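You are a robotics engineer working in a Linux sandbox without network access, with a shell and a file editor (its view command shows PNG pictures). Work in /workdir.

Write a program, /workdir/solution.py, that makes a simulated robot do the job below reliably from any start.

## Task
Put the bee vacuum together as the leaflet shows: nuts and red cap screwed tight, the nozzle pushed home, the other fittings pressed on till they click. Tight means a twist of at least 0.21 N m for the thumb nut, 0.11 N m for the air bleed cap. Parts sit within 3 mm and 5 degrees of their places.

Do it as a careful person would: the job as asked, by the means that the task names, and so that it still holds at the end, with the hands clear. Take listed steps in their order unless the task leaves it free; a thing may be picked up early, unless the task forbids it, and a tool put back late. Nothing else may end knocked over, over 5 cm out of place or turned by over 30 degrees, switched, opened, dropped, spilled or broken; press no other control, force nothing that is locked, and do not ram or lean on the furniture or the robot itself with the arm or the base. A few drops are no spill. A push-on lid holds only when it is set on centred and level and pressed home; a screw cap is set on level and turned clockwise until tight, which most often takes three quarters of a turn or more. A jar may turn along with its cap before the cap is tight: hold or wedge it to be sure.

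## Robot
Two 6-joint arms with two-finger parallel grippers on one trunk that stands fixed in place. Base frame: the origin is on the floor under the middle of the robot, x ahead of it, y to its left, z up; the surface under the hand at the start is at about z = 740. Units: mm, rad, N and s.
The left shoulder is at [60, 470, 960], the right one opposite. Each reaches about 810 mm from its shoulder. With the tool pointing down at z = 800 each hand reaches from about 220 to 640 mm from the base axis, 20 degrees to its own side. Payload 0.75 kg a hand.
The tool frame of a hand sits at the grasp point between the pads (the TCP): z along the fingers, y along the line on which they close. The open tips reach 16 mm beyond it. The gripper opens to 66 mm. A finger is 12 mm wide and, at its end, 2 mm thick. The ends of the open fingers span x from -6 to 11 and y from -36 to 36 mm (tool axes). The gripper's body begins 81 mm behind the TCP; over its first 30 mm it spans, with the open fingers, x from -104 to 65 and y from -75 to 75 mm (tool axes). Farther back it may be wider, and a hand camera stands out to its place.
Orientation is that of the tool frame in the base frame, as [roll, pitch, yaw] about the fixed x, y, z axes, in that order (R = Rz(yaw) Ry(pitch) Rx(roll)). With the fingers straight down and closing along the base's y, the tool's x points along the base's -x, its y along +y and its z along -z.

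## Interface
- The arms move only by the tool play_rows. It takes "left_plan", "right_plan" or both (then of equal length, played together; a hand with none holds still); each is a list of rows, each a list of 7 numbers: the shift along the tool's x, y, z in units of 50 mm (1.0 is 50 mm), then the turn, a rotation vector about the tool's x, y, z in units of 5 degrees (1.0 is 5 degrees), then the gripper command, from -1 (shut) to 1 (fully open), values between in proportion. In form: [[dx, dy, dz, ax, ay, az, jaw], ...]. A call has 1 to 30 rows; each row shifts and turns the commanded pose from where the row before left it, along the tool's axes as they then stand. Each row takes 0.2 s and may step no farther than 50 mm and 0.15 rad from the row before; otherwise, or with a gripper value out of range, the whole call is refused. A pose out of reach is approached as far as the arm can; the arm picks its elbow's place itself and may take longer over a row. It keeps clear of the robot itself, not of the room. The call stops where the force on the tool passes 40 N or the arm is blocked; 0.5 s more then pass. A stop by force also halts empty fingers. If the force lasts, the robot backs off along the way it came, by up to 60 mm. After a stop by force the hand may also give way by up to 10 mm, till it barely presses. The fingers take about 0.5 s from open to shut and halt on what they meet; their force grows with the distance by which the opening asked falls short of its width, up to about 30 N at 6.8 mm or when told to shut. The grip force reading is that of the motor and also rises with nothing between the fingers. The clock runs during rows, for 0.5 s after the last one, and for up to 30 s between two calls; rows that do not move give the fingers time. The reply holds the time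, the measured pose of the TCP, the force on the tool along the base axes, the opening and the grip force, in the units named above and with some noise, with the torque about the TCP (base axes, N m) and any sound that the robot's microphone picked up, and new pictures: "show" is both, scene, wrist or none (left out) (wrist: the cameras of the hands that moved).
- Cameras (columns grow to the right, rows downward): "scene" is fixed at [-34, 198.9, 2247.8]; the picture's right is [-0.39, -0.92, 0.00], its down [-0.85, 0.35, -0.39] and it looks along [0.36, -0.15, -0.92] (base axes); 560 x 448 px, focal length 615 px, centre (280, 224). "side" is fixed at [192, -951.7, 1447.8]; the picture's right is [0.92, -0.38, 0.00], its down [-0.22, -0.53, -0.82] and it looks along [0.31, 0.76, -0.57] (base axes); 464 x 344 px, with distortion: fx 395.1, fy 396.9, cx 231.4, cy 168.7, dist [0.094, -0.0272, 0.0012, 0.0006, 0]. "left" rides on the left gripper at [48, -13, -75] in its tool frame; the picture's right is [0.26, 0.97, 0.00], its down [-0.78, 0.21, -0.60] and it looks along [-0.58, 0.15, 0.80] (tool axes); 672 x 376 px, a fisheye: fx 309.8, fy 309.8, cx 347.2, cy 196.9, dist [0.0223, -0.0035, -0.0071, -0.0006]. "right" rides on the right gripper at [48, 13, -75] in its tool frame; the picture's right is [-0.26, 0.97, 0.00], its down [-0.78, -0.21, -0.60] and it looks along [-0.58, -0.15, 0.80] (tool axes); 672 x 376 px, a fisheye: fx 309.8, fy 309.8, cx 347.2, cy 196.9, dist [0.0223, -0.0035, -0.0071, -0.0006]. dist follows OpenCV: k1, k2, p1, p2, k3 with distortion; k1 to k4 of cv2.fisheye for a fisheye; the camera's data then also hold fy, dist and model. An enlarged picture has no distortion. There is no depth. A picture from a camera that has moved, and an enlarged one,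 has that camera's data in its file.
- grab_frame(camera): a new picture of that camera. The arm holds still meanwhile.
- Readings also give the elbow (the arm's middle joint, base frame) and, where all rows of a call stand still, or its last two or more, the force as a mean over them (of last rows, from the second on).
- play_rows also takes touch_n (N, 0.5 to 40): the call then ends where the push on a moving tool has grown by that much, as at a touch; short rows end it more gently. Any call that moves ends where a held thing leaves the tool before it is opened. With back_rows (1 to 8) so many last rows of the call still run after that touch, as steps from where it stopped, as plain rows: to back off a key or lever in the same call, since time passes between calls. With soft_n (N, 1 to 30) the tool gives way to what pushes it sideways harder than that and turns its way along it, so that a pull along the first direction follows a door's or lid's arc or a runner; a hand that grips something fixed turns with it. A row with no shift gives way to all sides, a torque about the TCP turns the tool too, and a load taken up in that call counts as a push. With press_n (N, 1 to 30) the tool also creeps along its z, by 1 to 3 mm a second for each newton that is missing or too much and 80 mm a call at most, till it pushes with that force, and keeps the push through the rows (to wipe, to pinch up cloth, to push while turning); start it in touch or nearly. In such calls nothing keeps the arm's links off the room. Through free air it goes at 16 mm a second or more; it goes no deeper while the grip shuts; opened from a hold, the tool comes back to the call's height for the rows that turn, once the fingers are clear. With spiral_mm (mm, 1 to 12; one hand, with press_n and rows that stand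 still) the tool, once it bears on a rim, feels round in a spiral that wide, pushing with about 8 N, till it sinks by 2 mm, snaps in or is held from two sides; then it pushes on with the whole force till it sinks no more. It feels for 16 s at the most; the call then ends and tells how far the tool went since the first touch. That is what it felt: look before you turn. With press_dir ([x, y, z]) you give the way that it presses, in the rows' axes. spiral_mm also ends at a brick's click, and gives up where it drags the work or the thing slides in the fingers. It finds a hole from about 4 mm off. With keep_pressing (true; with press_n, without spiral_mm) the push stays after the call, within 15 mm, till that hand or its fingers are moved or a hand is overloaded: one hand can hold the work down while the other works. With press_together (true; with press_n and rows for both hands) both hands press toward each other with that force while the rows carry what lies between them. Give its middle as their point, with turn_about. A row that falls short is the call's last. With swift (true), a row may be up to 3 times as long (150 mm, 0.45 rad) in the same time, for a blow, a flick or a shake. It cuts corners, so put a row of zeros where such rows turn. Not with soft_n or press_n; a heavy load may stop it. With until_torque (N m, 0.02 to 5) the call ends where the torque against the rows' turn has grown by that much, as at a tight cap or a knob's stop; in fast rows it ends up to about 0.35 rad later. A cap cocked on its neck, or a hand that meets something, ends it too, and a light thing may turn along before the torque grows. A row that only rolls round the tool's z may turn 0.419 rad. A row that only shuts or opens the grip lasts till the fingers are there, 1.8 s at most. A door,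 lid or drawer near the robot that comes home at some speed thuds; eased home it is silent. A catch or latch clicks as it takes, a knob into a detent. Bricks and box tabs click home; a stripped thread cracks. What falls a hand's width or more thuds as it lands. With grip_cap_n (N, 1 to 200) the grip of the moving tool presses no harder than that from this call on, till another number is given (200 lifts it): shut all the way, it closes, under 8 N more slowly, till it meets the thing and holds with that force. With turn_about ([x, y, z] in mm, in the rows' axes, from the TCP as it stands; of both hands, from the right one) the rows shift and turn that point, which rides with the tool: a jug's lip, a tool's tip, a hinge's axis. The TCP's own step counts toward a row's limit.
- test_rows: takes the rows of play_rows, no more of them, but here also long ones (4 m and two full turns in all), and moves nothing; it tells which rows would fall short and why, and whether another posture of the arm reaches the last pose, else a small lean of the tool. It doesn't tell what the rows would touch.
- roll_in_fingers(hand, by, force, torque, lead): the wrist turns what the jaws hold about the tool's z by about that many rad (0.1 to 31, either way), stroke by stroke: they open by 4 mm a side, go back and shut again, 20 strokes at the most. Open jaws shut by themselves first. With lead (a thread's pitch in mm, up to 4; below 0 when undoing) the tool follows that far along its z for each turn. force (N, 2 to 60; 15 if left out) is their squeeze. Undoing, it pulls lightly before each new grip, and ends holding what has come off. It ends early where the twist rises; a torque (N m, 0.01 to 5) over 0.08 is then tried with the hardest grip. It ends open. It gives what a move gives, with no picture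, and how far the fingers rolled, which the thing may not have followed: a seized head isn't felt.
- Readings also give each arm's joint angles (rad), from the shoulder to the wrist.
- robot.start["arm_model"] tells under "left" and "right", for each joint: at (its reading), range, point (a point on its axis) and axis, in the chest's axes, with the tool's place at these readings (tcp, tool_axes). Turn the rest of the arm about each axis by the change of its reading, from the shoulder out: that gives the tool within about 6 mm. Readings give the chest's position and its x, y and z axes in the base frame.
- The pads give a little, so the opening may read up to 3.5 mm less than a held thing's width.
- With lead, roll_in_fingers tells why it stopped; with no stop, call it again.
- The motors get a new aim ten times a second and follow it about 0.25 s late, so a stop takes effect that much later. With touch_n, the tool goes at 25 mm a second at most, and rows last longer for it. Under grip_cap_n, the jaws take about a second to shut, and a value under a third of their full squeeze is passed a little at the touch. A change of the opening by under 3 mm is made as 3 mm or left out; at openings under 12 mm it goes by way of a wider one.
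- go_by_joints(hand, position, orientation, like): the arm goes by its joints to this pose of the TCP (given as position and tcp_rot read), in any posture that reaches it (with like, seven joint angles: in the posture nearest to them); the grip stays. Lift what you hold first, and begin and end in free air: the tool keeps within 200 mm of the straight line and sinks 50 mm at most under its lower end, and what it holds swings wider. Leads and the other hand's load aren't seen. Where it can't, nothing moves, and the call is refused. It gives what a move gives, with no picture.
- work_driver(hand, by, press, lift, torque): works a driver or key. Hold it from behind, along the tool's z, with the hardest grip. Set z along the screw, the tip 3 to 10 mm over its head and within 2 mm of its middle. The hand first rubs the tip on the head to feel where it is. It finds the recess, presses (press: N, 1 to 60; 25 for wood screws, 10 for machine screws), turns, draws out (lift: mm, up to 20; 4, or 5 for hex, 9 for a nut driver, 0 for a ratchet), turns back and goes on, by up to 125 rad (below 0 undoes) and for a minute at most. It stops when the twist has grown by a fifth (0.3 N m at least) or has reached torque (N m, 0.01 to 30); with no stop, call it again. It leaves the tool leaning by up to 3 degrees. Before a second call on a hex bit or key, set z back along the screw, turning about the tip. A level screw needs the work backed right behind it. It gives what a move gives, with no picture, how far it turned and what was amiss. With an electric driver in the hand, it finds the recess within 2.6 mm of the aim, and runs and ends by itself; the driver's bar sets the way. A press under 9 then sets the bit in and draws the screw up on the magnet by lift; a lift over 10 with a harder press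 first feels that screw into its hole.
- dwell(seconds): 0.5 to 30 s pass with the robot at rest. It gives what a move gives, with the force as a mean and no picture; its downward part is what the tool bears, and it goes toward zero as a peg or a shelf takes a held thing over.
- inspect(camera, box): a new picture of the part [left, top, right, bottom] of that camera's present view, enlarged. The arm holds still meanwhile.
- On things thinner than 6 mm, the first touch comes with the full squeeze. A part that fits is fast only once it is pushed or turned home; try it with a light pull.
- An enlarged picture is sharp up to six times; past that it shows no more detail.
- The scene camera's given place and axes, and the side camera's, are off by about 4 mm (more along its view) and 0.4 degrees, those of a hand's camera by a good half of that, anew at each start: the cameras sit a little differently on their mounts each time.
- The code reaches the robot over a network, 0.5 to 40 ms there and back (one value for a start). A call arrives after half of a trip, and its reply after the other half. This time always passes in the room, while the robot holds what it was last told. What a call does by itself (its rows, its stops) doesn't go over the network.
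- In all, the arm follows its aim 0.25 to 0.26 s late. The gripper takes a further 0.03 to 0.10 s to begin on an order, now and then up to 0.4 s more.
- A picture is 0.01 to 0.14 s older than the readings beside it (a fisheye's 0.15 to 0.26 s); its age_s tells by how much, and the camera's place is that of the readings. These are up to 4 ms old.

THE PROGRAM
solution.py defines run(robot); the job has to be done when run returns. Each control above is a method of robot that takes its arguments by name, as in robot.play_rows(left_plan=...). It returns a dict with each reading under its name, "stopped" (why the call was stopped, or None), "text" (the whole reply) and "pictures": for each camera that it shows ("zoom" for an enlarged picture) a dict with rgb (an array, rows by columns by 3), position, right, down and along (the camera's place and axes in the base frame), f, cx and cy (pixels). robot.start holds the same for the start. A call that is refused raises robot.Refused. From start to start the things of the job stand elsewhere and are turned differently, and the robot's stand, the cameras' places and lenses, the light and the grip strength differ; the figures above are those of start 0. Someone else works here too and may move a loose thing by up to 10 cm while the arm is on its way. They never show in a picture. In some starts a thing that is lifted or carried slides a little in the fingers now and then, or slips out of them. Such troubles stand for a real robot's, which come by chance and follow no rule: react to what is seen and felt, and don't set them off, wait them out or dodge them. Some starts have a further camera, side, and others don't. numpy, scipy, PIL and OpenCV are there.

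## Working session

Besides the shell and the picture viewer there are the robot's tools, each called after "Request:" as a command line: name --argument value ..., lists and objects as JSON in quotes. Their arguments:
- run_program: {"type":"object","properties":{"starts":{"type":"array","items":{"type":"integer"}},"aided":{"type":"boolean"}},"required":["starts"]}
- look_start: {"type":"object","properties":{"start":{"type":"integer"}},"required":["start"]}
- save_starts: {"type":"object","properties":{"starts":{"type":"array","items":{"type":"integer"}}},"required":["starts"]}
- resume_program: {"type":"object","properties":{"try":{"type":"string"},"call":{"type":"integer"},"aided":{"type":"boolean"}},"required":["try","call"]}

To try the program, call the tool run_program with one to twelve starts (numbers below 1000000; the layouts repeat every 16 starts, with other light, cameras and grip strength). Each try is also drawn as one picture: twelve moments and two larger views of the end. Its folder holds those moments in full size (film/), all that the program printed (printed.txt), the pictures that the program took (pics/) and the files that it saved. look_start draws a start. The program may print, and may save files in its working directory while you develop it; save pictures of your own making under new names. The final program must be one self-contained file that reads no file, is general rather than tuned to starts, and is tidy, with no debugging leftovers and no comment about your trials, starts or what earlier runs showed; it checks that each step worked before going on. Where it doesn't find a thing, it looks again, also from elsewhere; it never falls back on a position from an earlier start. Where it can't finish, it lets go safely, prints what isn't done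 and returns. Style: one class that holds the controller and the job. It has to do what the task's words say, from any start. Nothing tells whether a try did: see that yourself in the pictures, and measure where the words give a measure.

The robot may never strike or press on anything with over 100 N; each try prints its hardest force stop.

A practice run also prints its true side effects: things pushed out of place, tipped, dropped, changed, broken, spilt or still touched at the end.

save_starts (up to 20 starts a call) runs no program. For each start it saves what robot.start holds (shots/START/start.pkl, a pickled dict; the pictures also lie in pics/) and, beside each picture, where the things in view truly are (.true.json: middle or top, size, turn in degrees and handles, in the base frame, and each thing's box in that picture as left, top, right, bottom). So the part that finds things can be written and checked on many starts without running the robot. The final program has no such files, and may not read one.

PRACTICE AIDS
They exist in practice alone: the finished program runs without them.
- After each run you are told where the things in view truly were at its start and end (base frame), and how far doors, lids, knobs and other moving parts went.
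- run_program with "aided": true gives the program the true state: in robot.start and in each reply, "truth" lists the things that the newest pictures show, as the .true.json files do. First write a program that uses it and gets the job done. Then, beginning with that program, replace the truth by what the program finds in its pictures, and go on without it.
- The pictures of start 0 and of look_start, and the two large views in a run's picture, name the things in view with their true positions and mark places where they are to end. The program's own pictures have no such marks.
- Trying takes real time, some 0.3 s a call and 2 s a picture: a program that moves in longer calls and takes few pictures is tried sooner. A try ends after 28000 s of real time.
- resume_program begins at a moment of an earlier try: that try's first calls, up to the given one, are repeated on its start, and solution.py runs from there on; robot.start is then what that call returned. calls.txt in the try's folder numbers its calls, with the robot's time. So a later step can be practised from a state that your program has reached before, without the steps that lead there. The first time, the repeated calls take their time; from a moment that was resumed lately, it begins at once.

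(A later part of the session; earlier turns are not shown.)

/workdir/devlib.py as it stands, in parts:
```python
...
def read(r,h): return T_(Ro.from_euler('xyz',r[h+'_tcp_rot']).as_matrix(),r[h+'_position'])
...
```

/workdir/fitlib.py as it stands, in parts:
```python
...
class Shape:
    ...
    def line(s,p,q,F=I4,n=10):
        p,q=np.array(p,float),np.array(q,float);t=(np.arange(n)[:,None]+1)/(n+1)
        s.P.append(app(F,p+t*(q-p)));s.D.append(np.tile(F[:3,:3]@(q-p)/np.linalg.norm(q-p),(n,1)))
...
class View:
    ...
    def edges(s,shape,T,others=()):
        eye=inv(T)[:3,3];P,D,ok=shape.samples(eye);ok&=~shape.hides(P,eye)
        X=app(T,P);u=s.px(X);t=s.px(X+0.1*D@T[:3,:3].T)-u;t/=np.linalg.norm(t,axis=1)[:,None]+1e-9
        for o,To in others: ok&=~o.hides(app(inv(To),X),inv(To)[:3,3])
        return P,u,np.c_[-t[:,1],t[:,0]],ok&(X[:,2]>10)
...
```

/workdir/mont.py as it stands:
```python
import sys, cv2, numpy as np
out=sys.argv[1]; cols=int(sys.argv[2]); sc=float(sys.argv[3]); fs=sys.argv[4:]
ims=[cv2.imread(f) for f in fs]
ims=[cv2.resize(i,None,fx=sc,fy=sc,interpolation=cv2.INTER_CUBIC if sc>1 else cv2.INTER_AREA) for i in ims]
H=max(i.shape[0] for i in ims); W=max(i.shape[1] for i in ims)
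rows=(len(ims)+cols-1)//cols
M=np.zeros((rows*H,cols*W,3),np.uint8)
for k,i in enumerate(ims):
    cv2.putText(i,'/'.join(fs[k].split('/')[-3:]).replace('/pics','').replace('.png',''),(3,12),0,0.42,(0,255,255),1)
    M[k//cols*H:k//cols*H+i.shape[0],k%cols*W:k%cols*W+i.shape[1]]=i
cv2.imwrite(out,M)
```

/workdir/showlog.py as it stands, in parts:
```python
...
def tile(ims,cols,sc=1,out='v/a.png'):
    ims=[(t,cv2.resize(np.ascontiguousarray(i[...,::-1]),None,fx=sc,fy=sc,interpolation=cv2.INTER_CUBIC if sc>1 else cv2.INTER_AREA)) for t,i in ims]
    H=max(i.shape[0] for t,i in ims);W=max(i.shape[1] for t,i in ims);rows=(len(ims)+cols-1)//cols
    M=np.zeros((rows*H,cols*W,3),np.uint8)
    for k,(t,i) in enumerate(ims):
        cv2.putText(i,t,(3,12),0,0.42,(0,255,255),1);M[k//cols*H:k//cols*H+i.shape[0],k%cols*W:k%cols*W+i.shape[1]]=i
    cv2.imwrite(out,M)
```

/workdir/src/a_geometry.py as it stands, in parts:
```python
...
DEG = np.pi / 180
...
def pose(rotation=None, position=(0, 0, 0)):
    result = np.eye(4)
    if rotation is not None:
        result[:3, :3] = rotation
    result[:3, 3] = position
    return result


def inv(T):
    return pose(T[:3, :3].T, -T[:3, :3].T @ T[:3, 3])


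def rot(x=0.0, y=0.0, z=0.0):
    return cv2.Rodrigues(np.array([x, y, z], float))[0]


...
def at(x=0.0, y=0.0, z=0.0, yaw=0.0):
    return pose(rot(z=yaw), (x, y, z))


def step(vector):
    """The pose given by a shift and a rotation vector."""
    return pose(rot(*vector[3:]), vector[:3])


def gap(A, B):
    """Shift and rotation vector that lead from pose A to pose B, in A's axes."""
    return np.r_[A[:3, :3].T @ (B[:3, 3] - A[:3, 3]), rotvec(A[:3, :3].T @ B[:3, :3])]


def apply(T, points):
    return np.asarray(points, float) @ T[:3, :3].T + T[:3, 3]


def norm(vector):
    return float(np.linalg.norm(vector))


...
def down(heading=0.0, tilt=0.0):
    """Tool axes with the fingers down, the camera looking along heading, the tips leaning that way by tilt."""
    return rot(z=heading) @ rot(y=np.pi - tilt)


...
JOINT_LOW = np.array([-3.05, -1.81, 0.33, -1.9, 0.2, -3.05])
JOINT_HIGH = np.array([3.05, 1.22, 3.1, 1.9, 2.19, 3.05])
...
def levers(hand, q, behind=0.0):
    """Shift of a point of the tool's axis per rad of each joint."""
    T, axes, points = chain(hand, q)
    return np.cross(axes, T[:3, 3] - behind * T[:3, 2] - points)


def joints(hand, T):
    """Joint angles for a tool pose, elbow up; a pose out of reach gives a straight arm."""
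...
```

View /workdir/v/b.png

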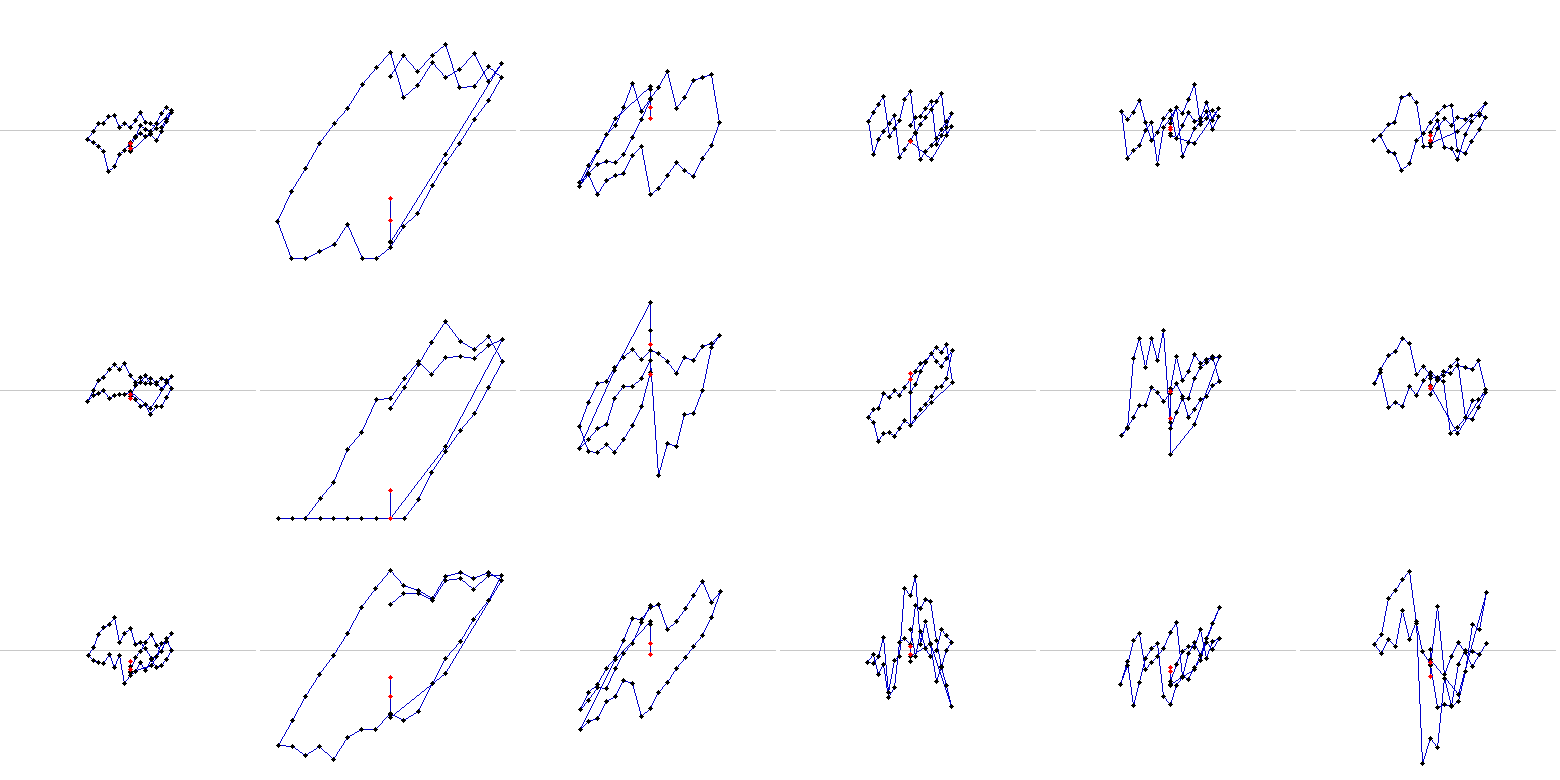

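View /workdir/v/a.png

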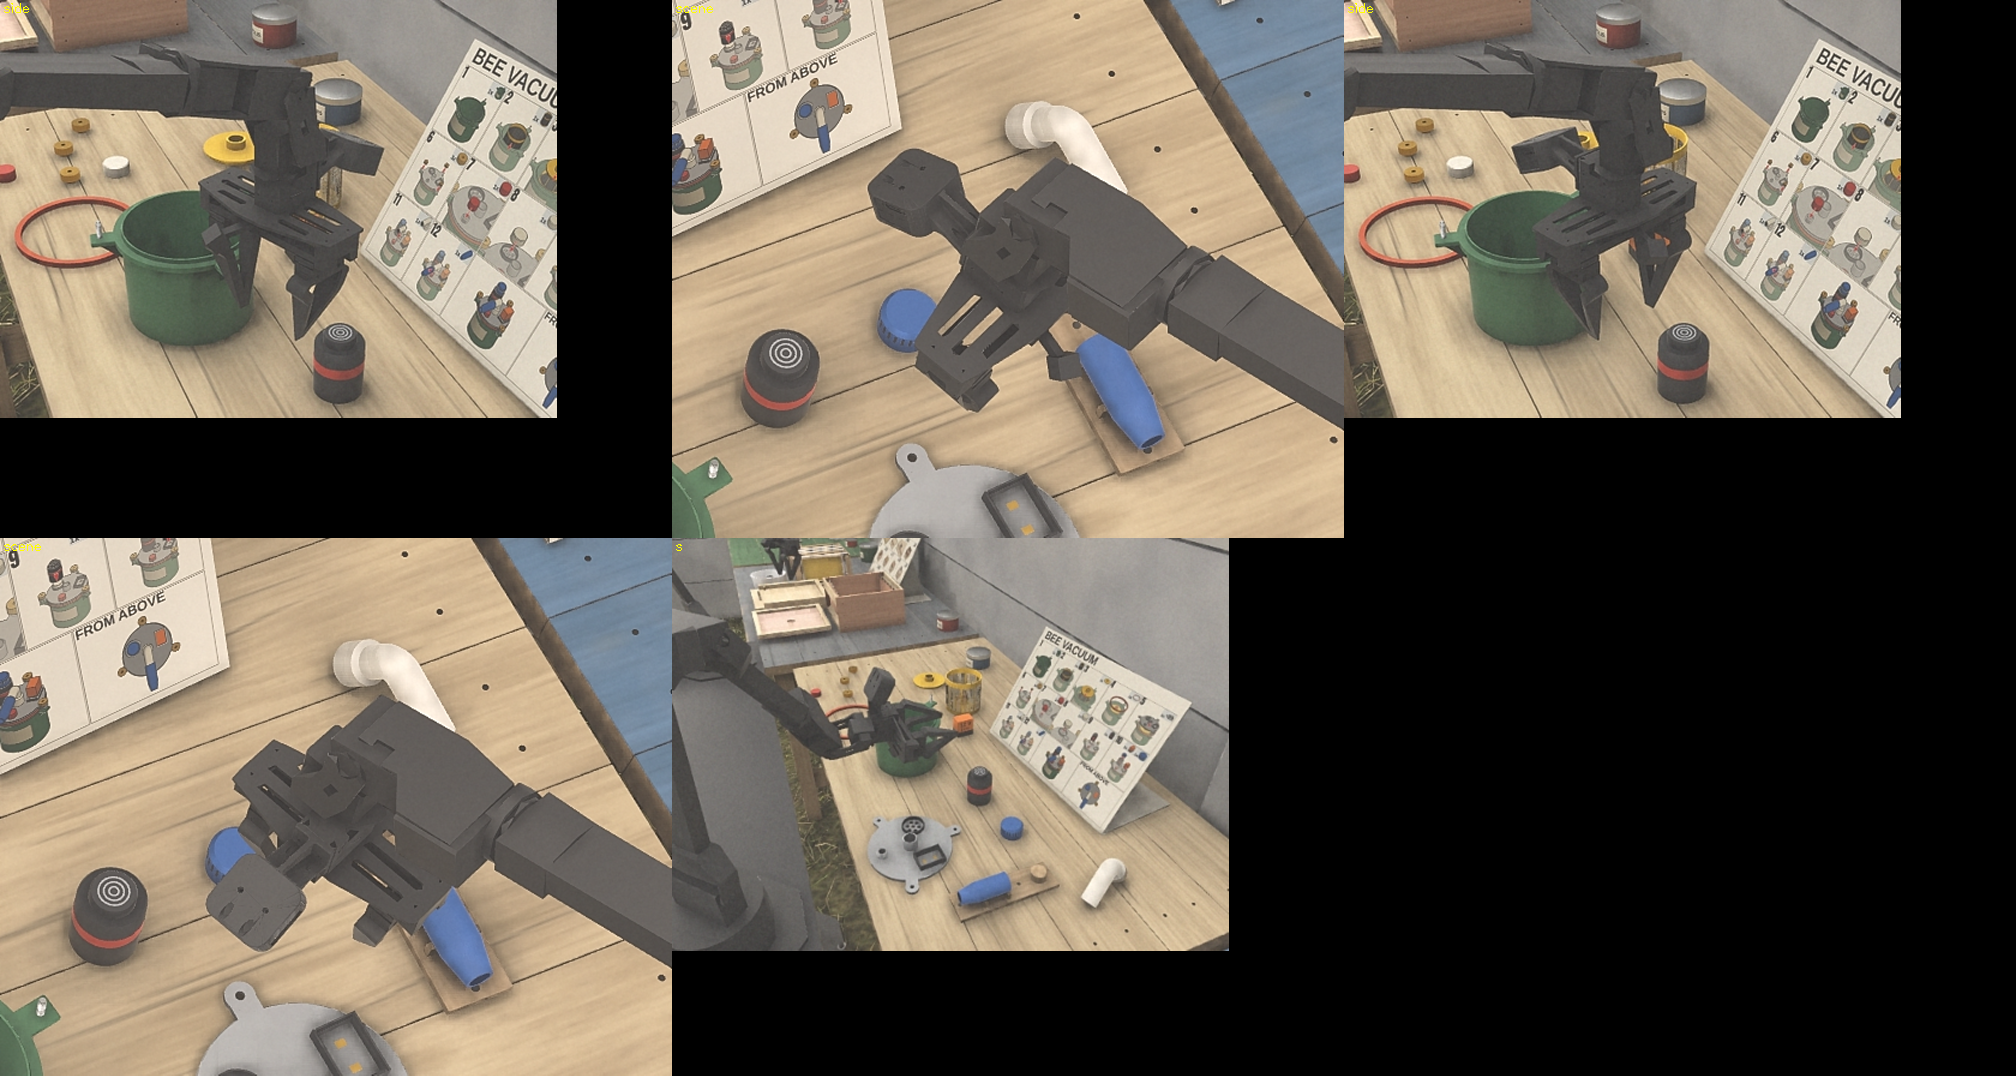

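```bash
cd /workdir
cat > solution.py <<'E'
import pickle
exec(open('/workdir/src/a_geometry.py').read())
def rd(r,h): return pose(Rotation.from_euler('xyz',r[h+'_tcp_rot']).as_matrix(),r[h+'_position'])
def run(robot):
    log=[];cmd={};pics=[]
    def keep(tag,h,r): log.append((tag,h,cmd[h].copy(),{k:v for k,v in r.items() if k not in('pictures','truth')}))
    def gbj(h,T):
        cmd[h]=T;r=robot.go_by_joints(hand=h,position=T[:3,3].tolist(),orientation=Rotation.from_matrix(T[:3,:3]).as_euler('xyz').tolist());keep('gbj',h,r);return r
    def rows(tag,h,Ts,jaw=1,**k):
        P=[]
        for T in Ts: g=gap(cmd[h],T);P.append([*(g[:3]/50),*(g[3:]/(5*DEG)),jaw]);cmd[h]=T
        r=robot.play_rows(**{h+'_plan':np.array(P).tolist()},**k);keep(tag,h,r);return r
    h='right';T=pose(down(0.3),[480,-330,950]);gbj(h,T)
    for i in range(20): rows('zero',h,[T])
    for i in range(20): keep('dwell',h,robot.dwell(seconds=0.5))
    for i in range(10): rows('zero10',h,[T]*10)
    for i in range(30): T=T@at(0,.3,0);rows('y1',h,[T])
    for i in range(30): T=T@at(0,.3,0);rows('y5',h,[T]*5)
    for i in range(30): T=T@at(0,0,.5);rows('z1',h,[T])
    for i in range(30): T=T@at(0,0,.5);rows('ztouch',h,[T],touch_n=30)
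    for i in range(10):
        rows('away',h,[T@at(0,-z/2,-z) for z in(10,20,30,40)]);rows('rep',h,[T@at(0,-z/2,-z) for z in(30,20,12,6,3,1,0)])
    for i in range(20): T=T@at(0,.3,0);gbj(h,T)
    pickle.dump((log,pics),open('log.pkl','wb'))
E
```

```text
(no output)
```

Request:
run_program --starts '[0]' --aided true

```text
start 0: the program ran to its end; ended at 223 s after 211 calls; force stops 0; side effects: none; picture: runs/008_start0/film.png
truly, at the start (base frame, mm): vacuum can middle [457.0, -60.0, 808.0], turned -169.0 degrees; mesh catch cage middle [682.0, 128.0, 790.0], turned 149.0 degrees; seal ring middle [367.0, 169.0, 744.0], turned -90.0 degrees; vacuum top plate middle [383.0, -322.0, 753.0], turned -87.0 degrees; fan filter middle [457.0, 313.0, 749.0], turned 53.0 degrees; suction nozzle middle [450.0, -484.0, 765.0], turned -90.0 degrees; catch cage top middle [644.0, 307.0, 751.0], turned 71.0 degrees; thumb nut middle [388.0, 314.0, 748.0], turned 174.0 degrees; thumb nut middle [397.0, 400.0, 748.0], turned 158.0 degrees; thumb nut middle [439.0, 467.0, 748.0], turned 8.0 degrees; air bleed cap middle [302.0, 358.0, 748.0], turned 124.0 degrees; fan motor middle [556.0, -244.0, 777.0], turned -42.0 degrees; exhaust muffler middle [572.0, -363.0, 753.0], turned -143.0 degrees; battery pack middle [627.0, 3.0, 765.0], turned 91.0 degrees; inlet elbow middle [656.0, -545.0, 761.0], turned -68.0 degrees
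truly, at the end (base frame, mm): vacuum can middle [457.0, -60.0, 808.0], turned -169.0 degrees; mesh catch cage middle [682.0, 128.0, 790.0], turned 149.0 degrees; seal ring middle [367.0, 169.0, 744.0], turned -90.0 degrees; vacuum top plate middle [383.0, -322.0, 753.0], turned -87.0 degrees; fan filter middle [457.0, 313.0, 749.0], turned 53.0 degrees; suction nozzle middle [450.0, -484.0, 765.0], turned -90.0 degrees; catch cage top middle [644.0, 307.0, 751.0], turned 71.0 degrees; thumb nut middle [388.0, 314.0, 748.0], turned 174.0 degrees; thumb nut middle [397.0, 400.0, 748.0], turned 158.0 degrees; thumb nut middle [439.0, 467.0, 748.0], turned 8.0 degrees; air bleed cap middle [302.0, 358.0, 748.0], turned 124.0 degrees; fan motor middle [556.0, -244.0, 777.0], turned -42.0 degrees; exhaust muffler middle [572.0, -363.0, 753.0], turned -143.0 degrees; battery pack middle [627.0, 3.0, 765.0], turned 91.0 degrees; inlet elbow middle [656.0, -545.0, 761.0], turned -68.0 degrees; bee vacuum leaflet middle [809.0, -220.0, 873.0], turned -84.0 degrees
```

```bash
cd /workdir; cat > an8.py <<'E'
import pickle
exec(open('/workdir/src/a_geometry.py').read())
np.set_printoptions(precision=2,suppress=True,linewidth=170)
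def rd(r,h): return pose(Rotation.from_euler('xyz',r[h+'_tcp_rot']).as_matrix(),r[h+'_position'])
log,pics=pickle.load(open('runs/008_start0/log.pkl','rb'));log=[l for l in log if l[0]!='away'];h='right'
E=np.array([np.r_[(joints(h,l[2])-joints(h,rd(l[3],h)))/DEG,gap(l[2],rd(l[3],h))[:3]/4] for l in log]);E-=np.median(E,0)
im=np.full((9*110,1500,3),255,np.uint8)
for j in range(9):
    P=np.c_[20+np.arange(len(E))*7,55+110*j-E[:,j]*90].astype(np.int32);cv2.line(im,(0,55+110*j),(1500,55+110*j),(210,210,210));cv2.polylines(im,[P],False,(200,0,0));[cv2.circle(im,tuple(map(int,p)),2,(0,0,0),-1) for p in P]
    cv2.putText(im,'q0 q1 q2 q3 q4 q5 x y z'.split()[j],(1450,55+110*j),0,.5,(0,0,255))
for i,l in enumerate(log):
    if i==0 or l[0]!=log[i-1][0]: cv2.line(im,(17+7*i,0),(17+7*i,990),(0,160,0));cv2.putText(im,l[0],(20+7*i,12),0,.5,(0,0,255))
cv2.imwrite('v/b.png',im);print(log[5][3]['text'])
E
python3 an8.py
```

```text
clock: 5.1
left_position: [335.4, 110.3, 1032.5]
left_tcp_rot: [3.129, -0.009, 3.138]
left_ft_force: [-0.5, -0.2, 0.1]
left_mean force: [-0.37, 0.66, -0.34]
left_wrist_torque: [-0.02, 0.0, 0.05]
left_width: 66.0
left_grip_force: 0.0
left_joint angles: [0.918, 0.34, 0.0, 1.199, -0.002, 1.618, 0.913]
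left_elbow: [154.9, 346.1, 1223.0]
right_position: [479.1, -331.1, 946.7]
right_tcp_rot: [-3.14, -0.009, -2.847]
right_ft_force: [-0.5, 0.2, 1.3]
right_mean force: [0.18, 0.27, 0.63]
right_wrist_torque: [-0.01, 0.01, -0.02]
right_width: 66.0
right_grip_force: 0.1
right_joint angles: [0.321, 0.33, 0.0, 1.503, 0.0, 1.318, 0.024]
right_elbow: [206.1, -422.2, 1224.1]
right joints allow a turn about the tool's z of: [2.967, -2.967]
chest position: [0.1, 0.0, 959.9]
chest axes: [[1.0, 0.0, 0.0], [0.0, 1.0, 0.0], [0.0, 0.0, 1.0]]
```

View /workdir/v/b.png

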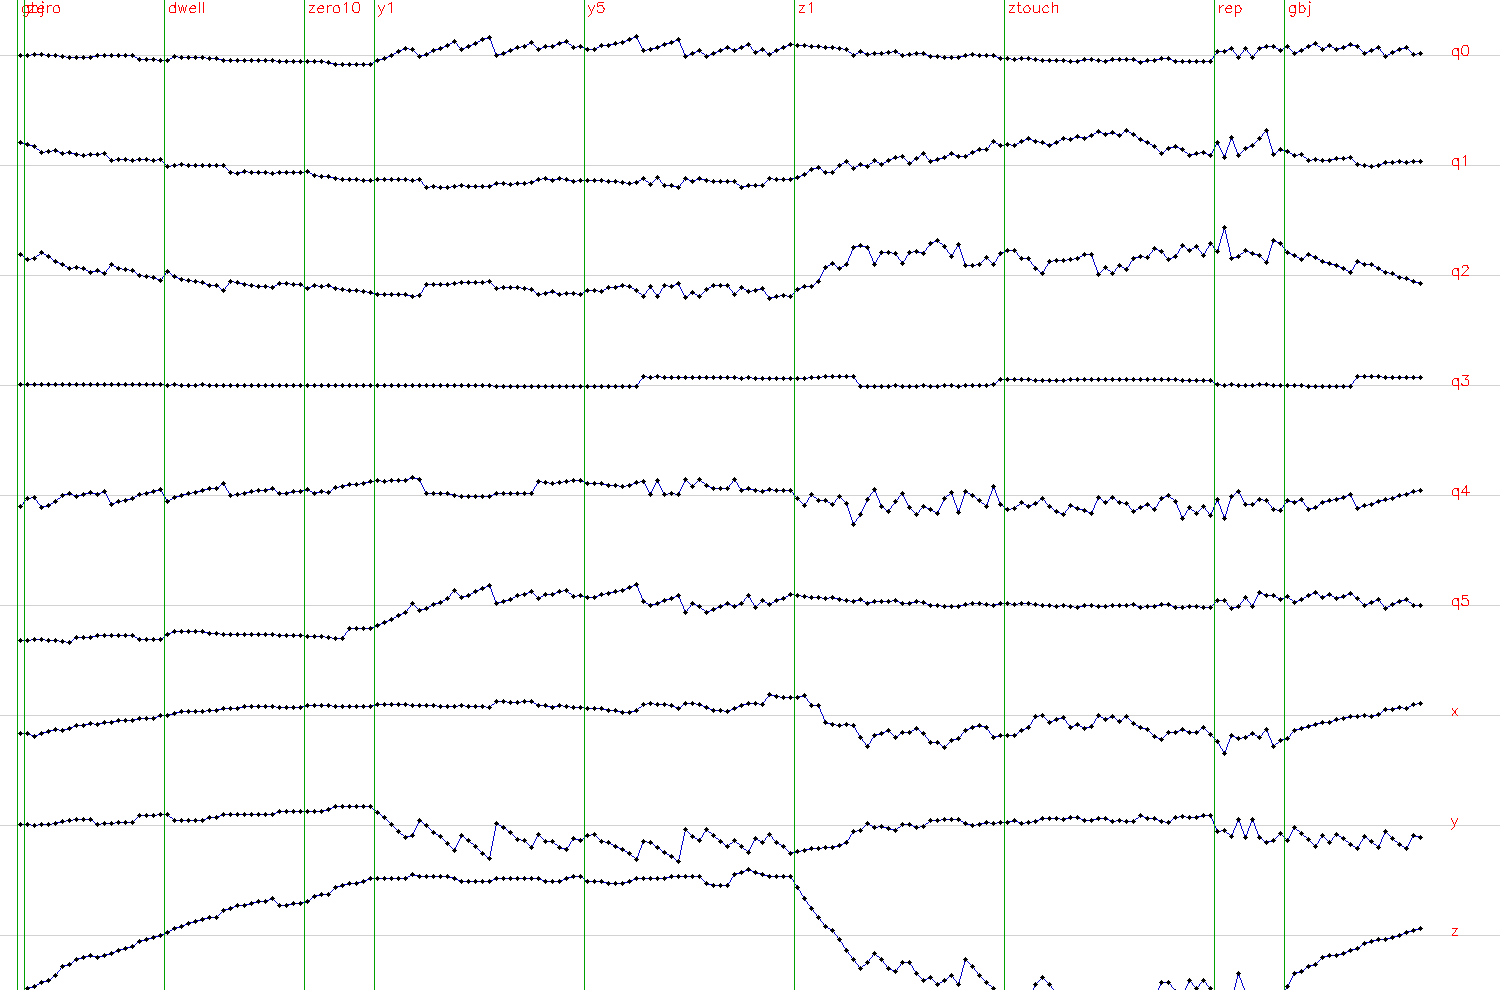

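```bash
cd /workdir; cat >> src/a_geometry.py <<'E'


def room_in_joints(q):
    return float(np.min(np.minimum(q - JOINT_LOW, JOINT_HIGH - q)))


def play(hand, q):
    """Middle and half width of the band by which each joint stays behind its aim."""
    load = levers(hand, q, 110)[1, 2] / 400
    middle = np.array([0, 0.93 * load, -0.42, 0, 0, 0])
    half = np.array([0.1, 0.65 * abs(load) + 0.01, 0.3, 0.1, 0.12, 0.18])
    return middle * DEG, half * DEG


GIVE = np.array([0.16, 0.16, 0.2, 0.4, 0.4, 0.8]) * DEG / 1000  # rad per N mm
E
cat > src/b_models.py <<'E'


# ---------------------------------------------------------------- edge models of the parts

ORIGIN = np.eye(4)


def circle(r, z, frame=ORIGIN, count=40, span=(0, 360)):
    a = (span[0] + (np.arange(count) + 0.5) / count * (span[1] - span[0])) * DEG
    points = np.c_[r * np.cos(a), r * np.sin(a), np.full(count, z)]
    return 'edges', (apply(frame, points), np.c_[-np.sin(a), np.cos(a), 0 * a] @ frame[:3, :3].T)


def line(p, q, frame=ORIGIN, count=10):
    p, q = apply(frame, [p, q])
    share = (np.arange(count)[:, None] + 1) / (count + 1)
    return 'edges', (p + share * (q - p), np.tile((q - p) / norm(q - p), (count, 1)))


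def flank(r0, z0, r1, z1, frame=ORIGIN, count=8):
    """The two outlines of a cone, which depend on the point of view."""
    return 'flanks', (r0, z0, r1, z1, frame, count)


def tube(outer, inner, z0, z1, frame=ORIGIN):
    return 'tubes', (outer, inner, z0, z1, inv(frame))


def solid(planes, frame=ORIGIN):
    """The convex body of all points p with plane[:3] . p < plane[3]."""
    planes = np.array(planes, float)
    normals = planes[:, :3] @ frame[:3, :3].T
    return 'solids', (normals, planes[:, 3] + normals @ frame[:3, 3])


def block(low, high, frame=ORIGIN):
    return solid(np.r_[np.c_[np.eye(3), high], -np.c_[np.eye(3), low]], frame)


def turned(*profile, bore=0.0):
    """Edges and body of a part of revolution, from (radius, height) pairs going up."""
    pieces = [circle(r, z) for r, z in profile]
    for (r0, z0), (r1, z1) in zip(profile, profile[1:]):
        if z1 > z0:
            pieces.append(tube(min(r0, r1), bore, z0, z1))
        if z1 > z0 + 3.5:
            pieces.append(flank(r0, z0, r1, z1))
    return pieces


def model(pieces):
    return Record(**{kind: [data for name, data in pieces if name == kind]
                     for kind in ('edges', 'flanks', 'tubes', 'solids')})


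LUGS = [at(yaw=angle * DEG) @ at(98) for angle in (90, 200, 340)]
BETWEEN_LUGS = ((100, 190), (210, 330), (350, 440))
MOTOR_SEAT = at(-44, 24.1)
BLEED_NECK = at(0, -56.9)
BATTERY_BAY = at(49, 20)
ELBOW_TUBE = pose(rot(x=np.pi / 2), (0, 0, 55))


def can_model():
    pieces = [tube(75, 72, 0, 120), tube(83, 72, 108.5, 114), tube(75, 0, 0, 3), circle(75, 0), flank(75, 0, 75, 100),
              circle(75, 120), circle(72, 120, count=60), circle(60, 20)]
    pieces += [circle(83, z, count=20, span=span) for span in BETWEEN_LUGS for z in (108.5, 114)]
    for lug in LUGS:
        pieces += [block((-20, -11, 107), (11, 11, 112.5), lug), line((11, -11, 112.5), (11, 11, 112.5), lug, 6),
                   tube(3, 0, 112.5, 134, lug), flank(3, 112.5, 3, 133, lug, 5), circle(2, 136, lug, 8)]
        pieces += [line((-15, y, 112.5), (11, y, 112.5), lug, 6) for y in (-11, 11)]
    return model(pieces)


def plate_model():
    pieces = [tube(82.5, 0, 0, 6), tube(14, 11.7, 6, 26.4), circle(14, 26.4), circle(11.7, 26.4),
              flank(14, 6, 14, 26.4, count=4),
              tube(23.65, 20.5, 6, 10.8, MOTOR_SEAT), circle(23.65, 10.8, MOTOR_SEAT), circle(20.5, 6, MOTOR_SEAT),
              circle(23.65, 6, MOTOR_SEAT), circle(3.76, 6, MOTOR_SEAT, 8),
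              tube(9.6, 6.7, 6, 17.6, BLEED_NECK), circle(9.6, 17.6, BLEED_NECK, 20), circle(6.7, 17.6, BLEED_NECK, 20)]
    pieces += [circle(3.76, 6, MOTOR_SEAT @ at(yaw=k * 60 * DEG) @ at(12), 8) for k in range(6)]
    pieces += [circle(82.5, 6, count=24, span=span) for span in BETWEEN_LUGS]
    for lug in LUGS:
        pieces += [circle(12, 6, lug, 12, (-86, 86)), circle(3.5, 6, lug, 12), tube(12, 3.5, 0, 6, lug)]
        pieces += [line((-16, y, 6), (-4, y, 6), lug, 3) for y in (-11.2, 11.2)]
    for bay in (BATTERY_BAY, BATTERY_BAY @ at(yaw=np.pi)):
        pieces += [block((15.6, -26.5, 6), (18.5, 26.5, 18.2), bay), block((-18.5, 23.6, 6), (18.5, 26.5, 18.2), bay)]
        for x, y, z in ((18.5, 26.5, 6), (18.5, 26.5, 18.2), (15.6, 23.6, 6)):
            pieces += [line((x, -y, z), (x, y, z), bay, 8), line((-x, y, z), (x, y, z), bay, 6)]
    return model(pieces)


def battery_model():
    pieces = [block((-15, -23, 0), (15, 23, 48.8))]
    for frame in (ORIGIN, at(yaw=np.pi)):
        for z in (0, 16, 48.8):
            pieces += [line((15, -23, z), (15, 23, z), frame), line((-15, 23, z), (15, 23, z), frame, 7)]
        pieces += [line((14.5, y, 0), (14.5, y, 48.8), frame) for y in (-22.5, 22.5)]
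    return model(pieces)


def elbow_model():
    pieces = turned((18.5, 0), (18.5, 24), bore=14) + [circle(14, 0), tube(14, 0, 21, 40), flank(14, 26, 14, 40, count=3)]
    for angle in (np.arange(6) + 0.5) * 15 * DEG:
        frame = pose(rot(x=angle), (0, -15 * (1 - np.cos(angle)), 40 + 15 * np.sin(angle)))
        pieces += [tube(14, 0, -3.5, 3.5, frame), flank(14, -2, 14, 2, frame, 1)]
    return model(pieces + [tube(14, 0, 15, 75, ELBOW_TUBE), flank(14, 15, 14, 75, ELBOW_TUBE, 12),
                           circle(14, 75, ELBOW_TUBE)])


def finger_corners(opening, back):
    """Corners of both fingers' cross-sections at a distance back from the tips."""
    return [(x, side * (opening / 2 + y), 16 - back) for side in (1, -1)
            for x in (-1.5 - 0.342 * back, 8.5 + 0.202 * back) for y in (0.091 * back, 1.67 + 0.429 * back)]


def finger_model(opening):
    tip, middle, far = (np.reshape(finger_corners(opening, back), (2, 4, 3)) for back in (0, 25, 30))
    pieces = []
    for k, side in enumerate((1, -1)):
        pieces += [line(tip[k, 2], tip[k, 0], count=8), line(tip[k, 0], far[k, 0], count=20),
                   line(tip[k, 3], middle[k, 3], count=20), line(tip[k, 2], tip[k, 3], count=2),
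                   solid([(0, 0, 1, 16), (0, 0, -1, 90), (1, 0, 0.202, 11.7), (-1, 0, 0.342, 7),
                          (0, -side, 0, -opening / 2), (0, side, 0.429, opening / 2 + 8.5)])]
    return model(pieces)


SHAPES = {
    'can': can_model(),
    'cage': model([tube(50, 48, 86, 100), circle(50, 100, count=60), circle(48, 100, count=60), circle(49.5, 0),
                   circle(50, 86), flank(50, 5, 50, 100), tube(50, 48, 0, 86), tube(49, 0, 0, 3)]),
    'cage top': model(turned((50, 6), (50, 9), bore=11.85) + turned((15, 9), (15, 22), bore=11.85) + [circle(11.85, 22)]),
    'ring': model([tube(83.5, 75.5, 0, 8)] + [circle(r, z, count=60) for r in (83.5, 75.5) for z in (0, 8)]),
    'plate': plate_model(),
    'nut': model(turned((13.7, 5), (13.7, 16), bore=3.26) + [circle(3.26, 16, count=16)]),
    'cap': model(turned((14.3, 0), (14.3, 15), (13.5, 16))),
    'filter': model(turned((19.5, 0), (19.5, 16.2), (18, 18))),
    'motor': model(turned((27, 0), (27, 32.7), (27, 45.5), (27, 61), (22, 63), (17.3, 63), (17.3, 75))
                   + [circle(r + d, 75, count=16) for r in (3.5, 7.5, 11.5) for d in (-0.75, 0.75)]),
    'battery': battery_model(),
    'muffler': model(turned((22.4, 0), (22.4, 21.8), (18.9, 26))),
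    'elbow': elbow_model(),
    'nozzle': model([circle(17, 0), flank(17, 0, 17, 60.5), flank(17, 60.5, 11, 90), circle(11, 90),
                     circle(8.7, 90, count=20), tube(17, 8.7, 0, 60.5), tube(11, 8.7, 60.5, 90)]),
}
E
cat > src/c_vision.py <<'E'


# ---------------------------------------------------------------- fitting models to pictures

def camera_pose(picture):
    axes = np.c_[picture['right'], picture['down'], picture['along']]
    return pose(Rotation.from_matrix(axes).as_matrix(), picture['position'])


def make_view(picture, camera):
    """A picture without distortion, taken from the given camera pose."""
    rgb = np.asarray(picture['rgb'])
    return Record(rgb=rgb, image=np.log(cv2.GaussianBlur(rgb.astype(np.float32), (0, 0), 0.8) + 25), f=picture['f'],
                  centre=np.array([picture['cx'], picture['cy']]) - 0.5, camera=camera, ridges=None)


def pixels(view, points):
    """Where points, given in the camera's axes, lie in the picture."""
    return view.centre + view.f * points[..., :2] / np.maximum(points[..., 2:], 1)


def in_picture(view, uv, margin=3):
    return np.all((uv > margin) & (uv < np.array(view.image.shape[1::-1]) - 1 - margin), axis=-1)


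def outline(shape, eye):
    """Points and directions of a shape's edges as seen from eye, and which of them exist from there."""
    points, tangents = [p for p, _ in shape.edges], [t for _, t in shape.edges]
    exists = [np.ones(len(p), bool) for p in points]
    for r0, z0, r1, z1, frame, count in shape.flanks:
        x, y, z = apply(inv(frame), eye)
        cosine = (r0 + (r1 - r0) / (z1 - z0) * (z - z0)) / max(np.hypot(x, y), 1e-6)
        for side in (1, -1):
            a = np.arctan2(y, x) + side * np.arccos(np.clip(cosine, -1, 1))
            p, t = line((r0 * np.cos(a), r0 * np.sin(a), z0), (r1 * np.cos(a), r1 * np.sin(a), z1), frame, count)[1]
            points.append(p)
            tangents.append(t)
            exists.append(np.full(count, abs(cosine) < 0.95))
    return np.vstack(points), np.vstack(tangents), np.concatenate(exists)


def hidden_by(shape, points, eye, margin=0.25):
    """Which of the points the shape's bodies hide from eye; all in the shape's axes."""
    hidden = np.zeros(len(points), bool)
    for outer, inner, z0, z1, frame in shape.tubes:
        p = apply(frame, points)
        ray = apply(frame, eye) - p
        rise = np.where(abs(ray[:, 2]) < 1e-6, 1e-6, ray[:, 2])
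        a, b = (z0 + margin - p[:, 2]) / rise, (z1 - margin - p[:, 2]) / rise
        enter, leave = np.maximum(np.minimum(a, b), 0), np.minimum(np.maximum(a, b), 1)
        nearest = np.clip(-(p[:, :2] * ray[:, :2]).sum(1) / ((ray[:, :2] ** 2).sum(1) + 1e-9), enter, leave)
        r = [np.hypot(*(p[:, :2] + t[:, None] * ray[:, :2]).T) for t in (enter, leave, nearest)]
        hidden |= (leave > enter) & (r[2] < outer - margin) & (np.maximum(r[0], r[1]) > inner + margin)
    for normals, limits in shape.solids:
        slope = (eye - points) @ normals.T
        slope = np.where(abs(slope) < 1e-6, 1e-6, slope)
        t = (limits - margin - points @ normals.T) / slope
        hidden |= np.where(slope < 0, t, 0).max(1, initial=0) < np.where(slope > 0, t, 1).min(1, initial=1)
    return hidden


def visible_edges(view, shape, T, blockers=()):
    """The edge points of a shape at pose T that the view shows, with their pixels and normals there."""
    seen = inv(view.camera) @ T
    eye = inv(seen)[:3, 3]
    points, tangents, shown = outline(shape, eye)
    local = apply(seen, points)
    uv = pixels(view, local)
    shown &= (local[:, 2] > 10) & in_picture(view, uv) & ~hidden_by(shape, points, eye)
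    for other, place in blockers:
        shown &= ~hidden_by(other, apply(inv(place) @ T, points), apply(inv(place), view.camera[:3, 3]), -0.3)
    along = pixels(view, local + 0.1 * tangents @ seen[:3, :3].T) - uv
    along /= np.linalg.norm(along, axis=1)[:, None] + 1e-9
    return points[shown], uv[shown], np.c_[-along[:, 1], along[:, 0]][shown]


def nearest_edges(view, uv, normals, reach):
    """Signed distance from each pixel to the picture's edge along its normal, and that edge's weight."""
    steps = np.arange(-int(reach) - 3, int(reach) + 4)
    profile = 0
    for aside in (-2, 0, 2):
        spots = uv[:, None] + steps[:, None] * normals[:, None] + aside * normals[:, None, ::-1] * (1, -1)
        profile = profile + cv2.remap(view.image, spots.astype(np.float32), None, cv2.INTER_LINEAR,
                                      borderMode=cv2.BORDER_REPLICATE) / 3
    slope = np.linalg.norm(profile[:, 2:] - profile[:, :-2], axis=2)
    middle = slope[:, 1:-1]
    peaks = (middle >= slope[:, :-2]) & (middle > slope[:, 2:]) & (middle > 0.045)
    score = peaks * np.sqrt(np.minimum(middle, 0.5)) * np.exp(-0.5 * (steps[2:-2] / (0.6 * reach)) ** 2)
    best, rows = score.argmax(1) + 1, np.arange(len(uv))
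    before, top, after = slope[rows, best - 1], slope[rows, best], slope[rows, best + 1]
    shift = np.clip(0.5 * (before - after) / np.minimum(before - 2 * top + after, -1e-6), -0.5, 0.5)
    return steps[1:-1][best] + shift, np.where(score.max(1) > 0, np.minimum(top / 0.15, 1), 0)


def ridge_maps(view):
    """Edge strength of the half-size picture for eight directions."""
    if view.ridges is None:
        small = cv2.resize(view.image, None, fx=0.5, fy=0.5, interpolation=cv2.INTER_AREA)
        gx, gy = cv2.Sobel(small, -1, 1, 0) / 4, cv2.Sobel(small, -1, 0, 1) / 4
        xx, xy, yy = (gx * gx).sum(2), (gx * gy).sum(2), (gy * gy).sum(2)
        strength = np.sqrt(xx + yy) + 1e-6
        view.ridges = [(np.minimum(strength / 0.35, 1) * ((xx * c * c + 2 * xy * c * s + yy * s * s) / strength ** 2) ** 4)
                       .astype(np.float32) for c, s in zip(np.cos(np.arange(8) * np.pi / 8), np.sin(np.arange(8) * np.pi / 8))]
    return view.ridges


def shifts(xs, ys, zs=(0,), yaws=(0,)):
    """All combinations of these shifts and turns about z, as poses."""
    x, y, z, yaw = np.array(np.meshgrid(xs, ys, zs, yaws), float).reshape(4, -1)
    result = np.tile(np.eye(4), (len(x), 1, 1))
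    result[:, :3, 3] = np.c_[x, y, z]
    result[:, 0, 0] = result[:, 1, 1] = np.cos(yaw)
    result[:, 1, 0], result[:, 0, 1] = np.sin(yaw), -np.sin(yaw)
    return result


def span(half, pitch):
    count = int(np.ceil(half / pitch))
    return np.arange(-count, count + 1) * pitch


def search(view, shape, T, candidates, blockers=(), blur=5):
    """The one among candidate poses near T whose edges agree best with the picture, and its score."""
    points, _, normals = visible_edges(view, shape, T, blockers)
    if len(points) < 8:
        return T, 0.0
    every = 1 + len(points) // 250
    points, normals = points[::every], normals[::every]
    maps = np.array([cv2.GaussianBlur(cv2.dilate(m, np.ones((blur, blur))), (0, 0), blur / 2) for m in ridge_maps(view)])
    direction = np.round(np.arctan2(normals[:, 1], normals[:, 0]) / (np.pi / 8)).astype(int) % 8
    scores = []
    for first in range(0, len(candidates), 1000):
        seen = inv(view.camera) @ candidates[first:first + 1000]
        uv = pixels(view, points @ seen[:, :3, :3].transpose(0, 2, 1) + seen[:, None, :3, 3])
        inside = in_picture(view, uv)
        uv = np.where(inside[..., None], uv / 2, 0).astype(int)
        scores.append(np.where(inside, maps[direction, uv[..., 1], uv[..., 0]], 0.12).mean(1))
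    scores = np.concatenate(scores)
    return candidates[scores.argmax()], float(scores.max())


def fit(view, shape, T, doubt, blockers=(), reaches=(12, 8, 5, 3, 2.5), prior=None):
    """Draws a shape's pose onto the picture's edges. doubt: how far, along its own axes, it may be from the prior."""
    prior = T if prior is None else prior
    firmness = np.diag(1 / np.array(doubt, float) ** 2)
    for reach in reaches:
        points, uv, normals = visible_edges(view, shape, T, blockers)
        if len(points) < 8:
            return Record(T=T, share=0.0, count=0, information=np.zeros((6, 6)))
        distance, weight = nearest_edges(view, uv, normals, reach)
        wanted = (uv * normals).sum(1) + distance
        for round_ in range(4):
            seen = inv(view.camera) @ T
            local = apply(seen, points)
            miss = wanted - (pixels(view, local) * normals).sum(1)
            pull = view.f / local[:, 2:] * np.c_[normals, -(normals * local[:, :2]).sum(1) / local[:, 2]] @ seen[:3, :3]
            jacobian = np.c_[pull, np.cross(points, pull)]
            trust = weight / (1 + (miss / max(0.6, 0.6 * reach / (1 + round_))) ** 2) / 4
            information = jacobian.T @ (jacobian * trust[:, None])
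            T = T @ step(np.linalg.solve(information + firmness, jacobian.T @ (trust * miss) + firmness @ gap(T, prior)))
    agree = (abs(miss) < 1.5) & (weight > 0)
    return Record(T=T, share=float(agree.mean()), count=int(agree.sum()), information=information)
E
python3 - <<'E'
import glob,json,numpy as np
names={}
for s in range(16):
    d={}
    for f in glob.glob(f'/workdir/shots/{s}/pics/*.true.json'):
        for t in json.load(open(f))['things']: d[t['name']]=t
    for n in d: names[n]=names.get(n,0)+1
print(names)
E
cd /workdir; python3 mont.py v/a.png 4 0.85 shots/{0..15}/pics/000_scene.png
```

```text
{'vacuum can': 16, 'mesh catch cage': 16, 'seal ring': 16, 'vacuum top plate': 16, 'fan filter': 16, 'suction nozzle': 16, 'catch cage top': 16, 'thumb nut': 16, 'air bleed cap': 16, 'fan motor': 16, 'exhaust muffler': 16, 'battery pack': 16, 'inlet elbow': 16}
```

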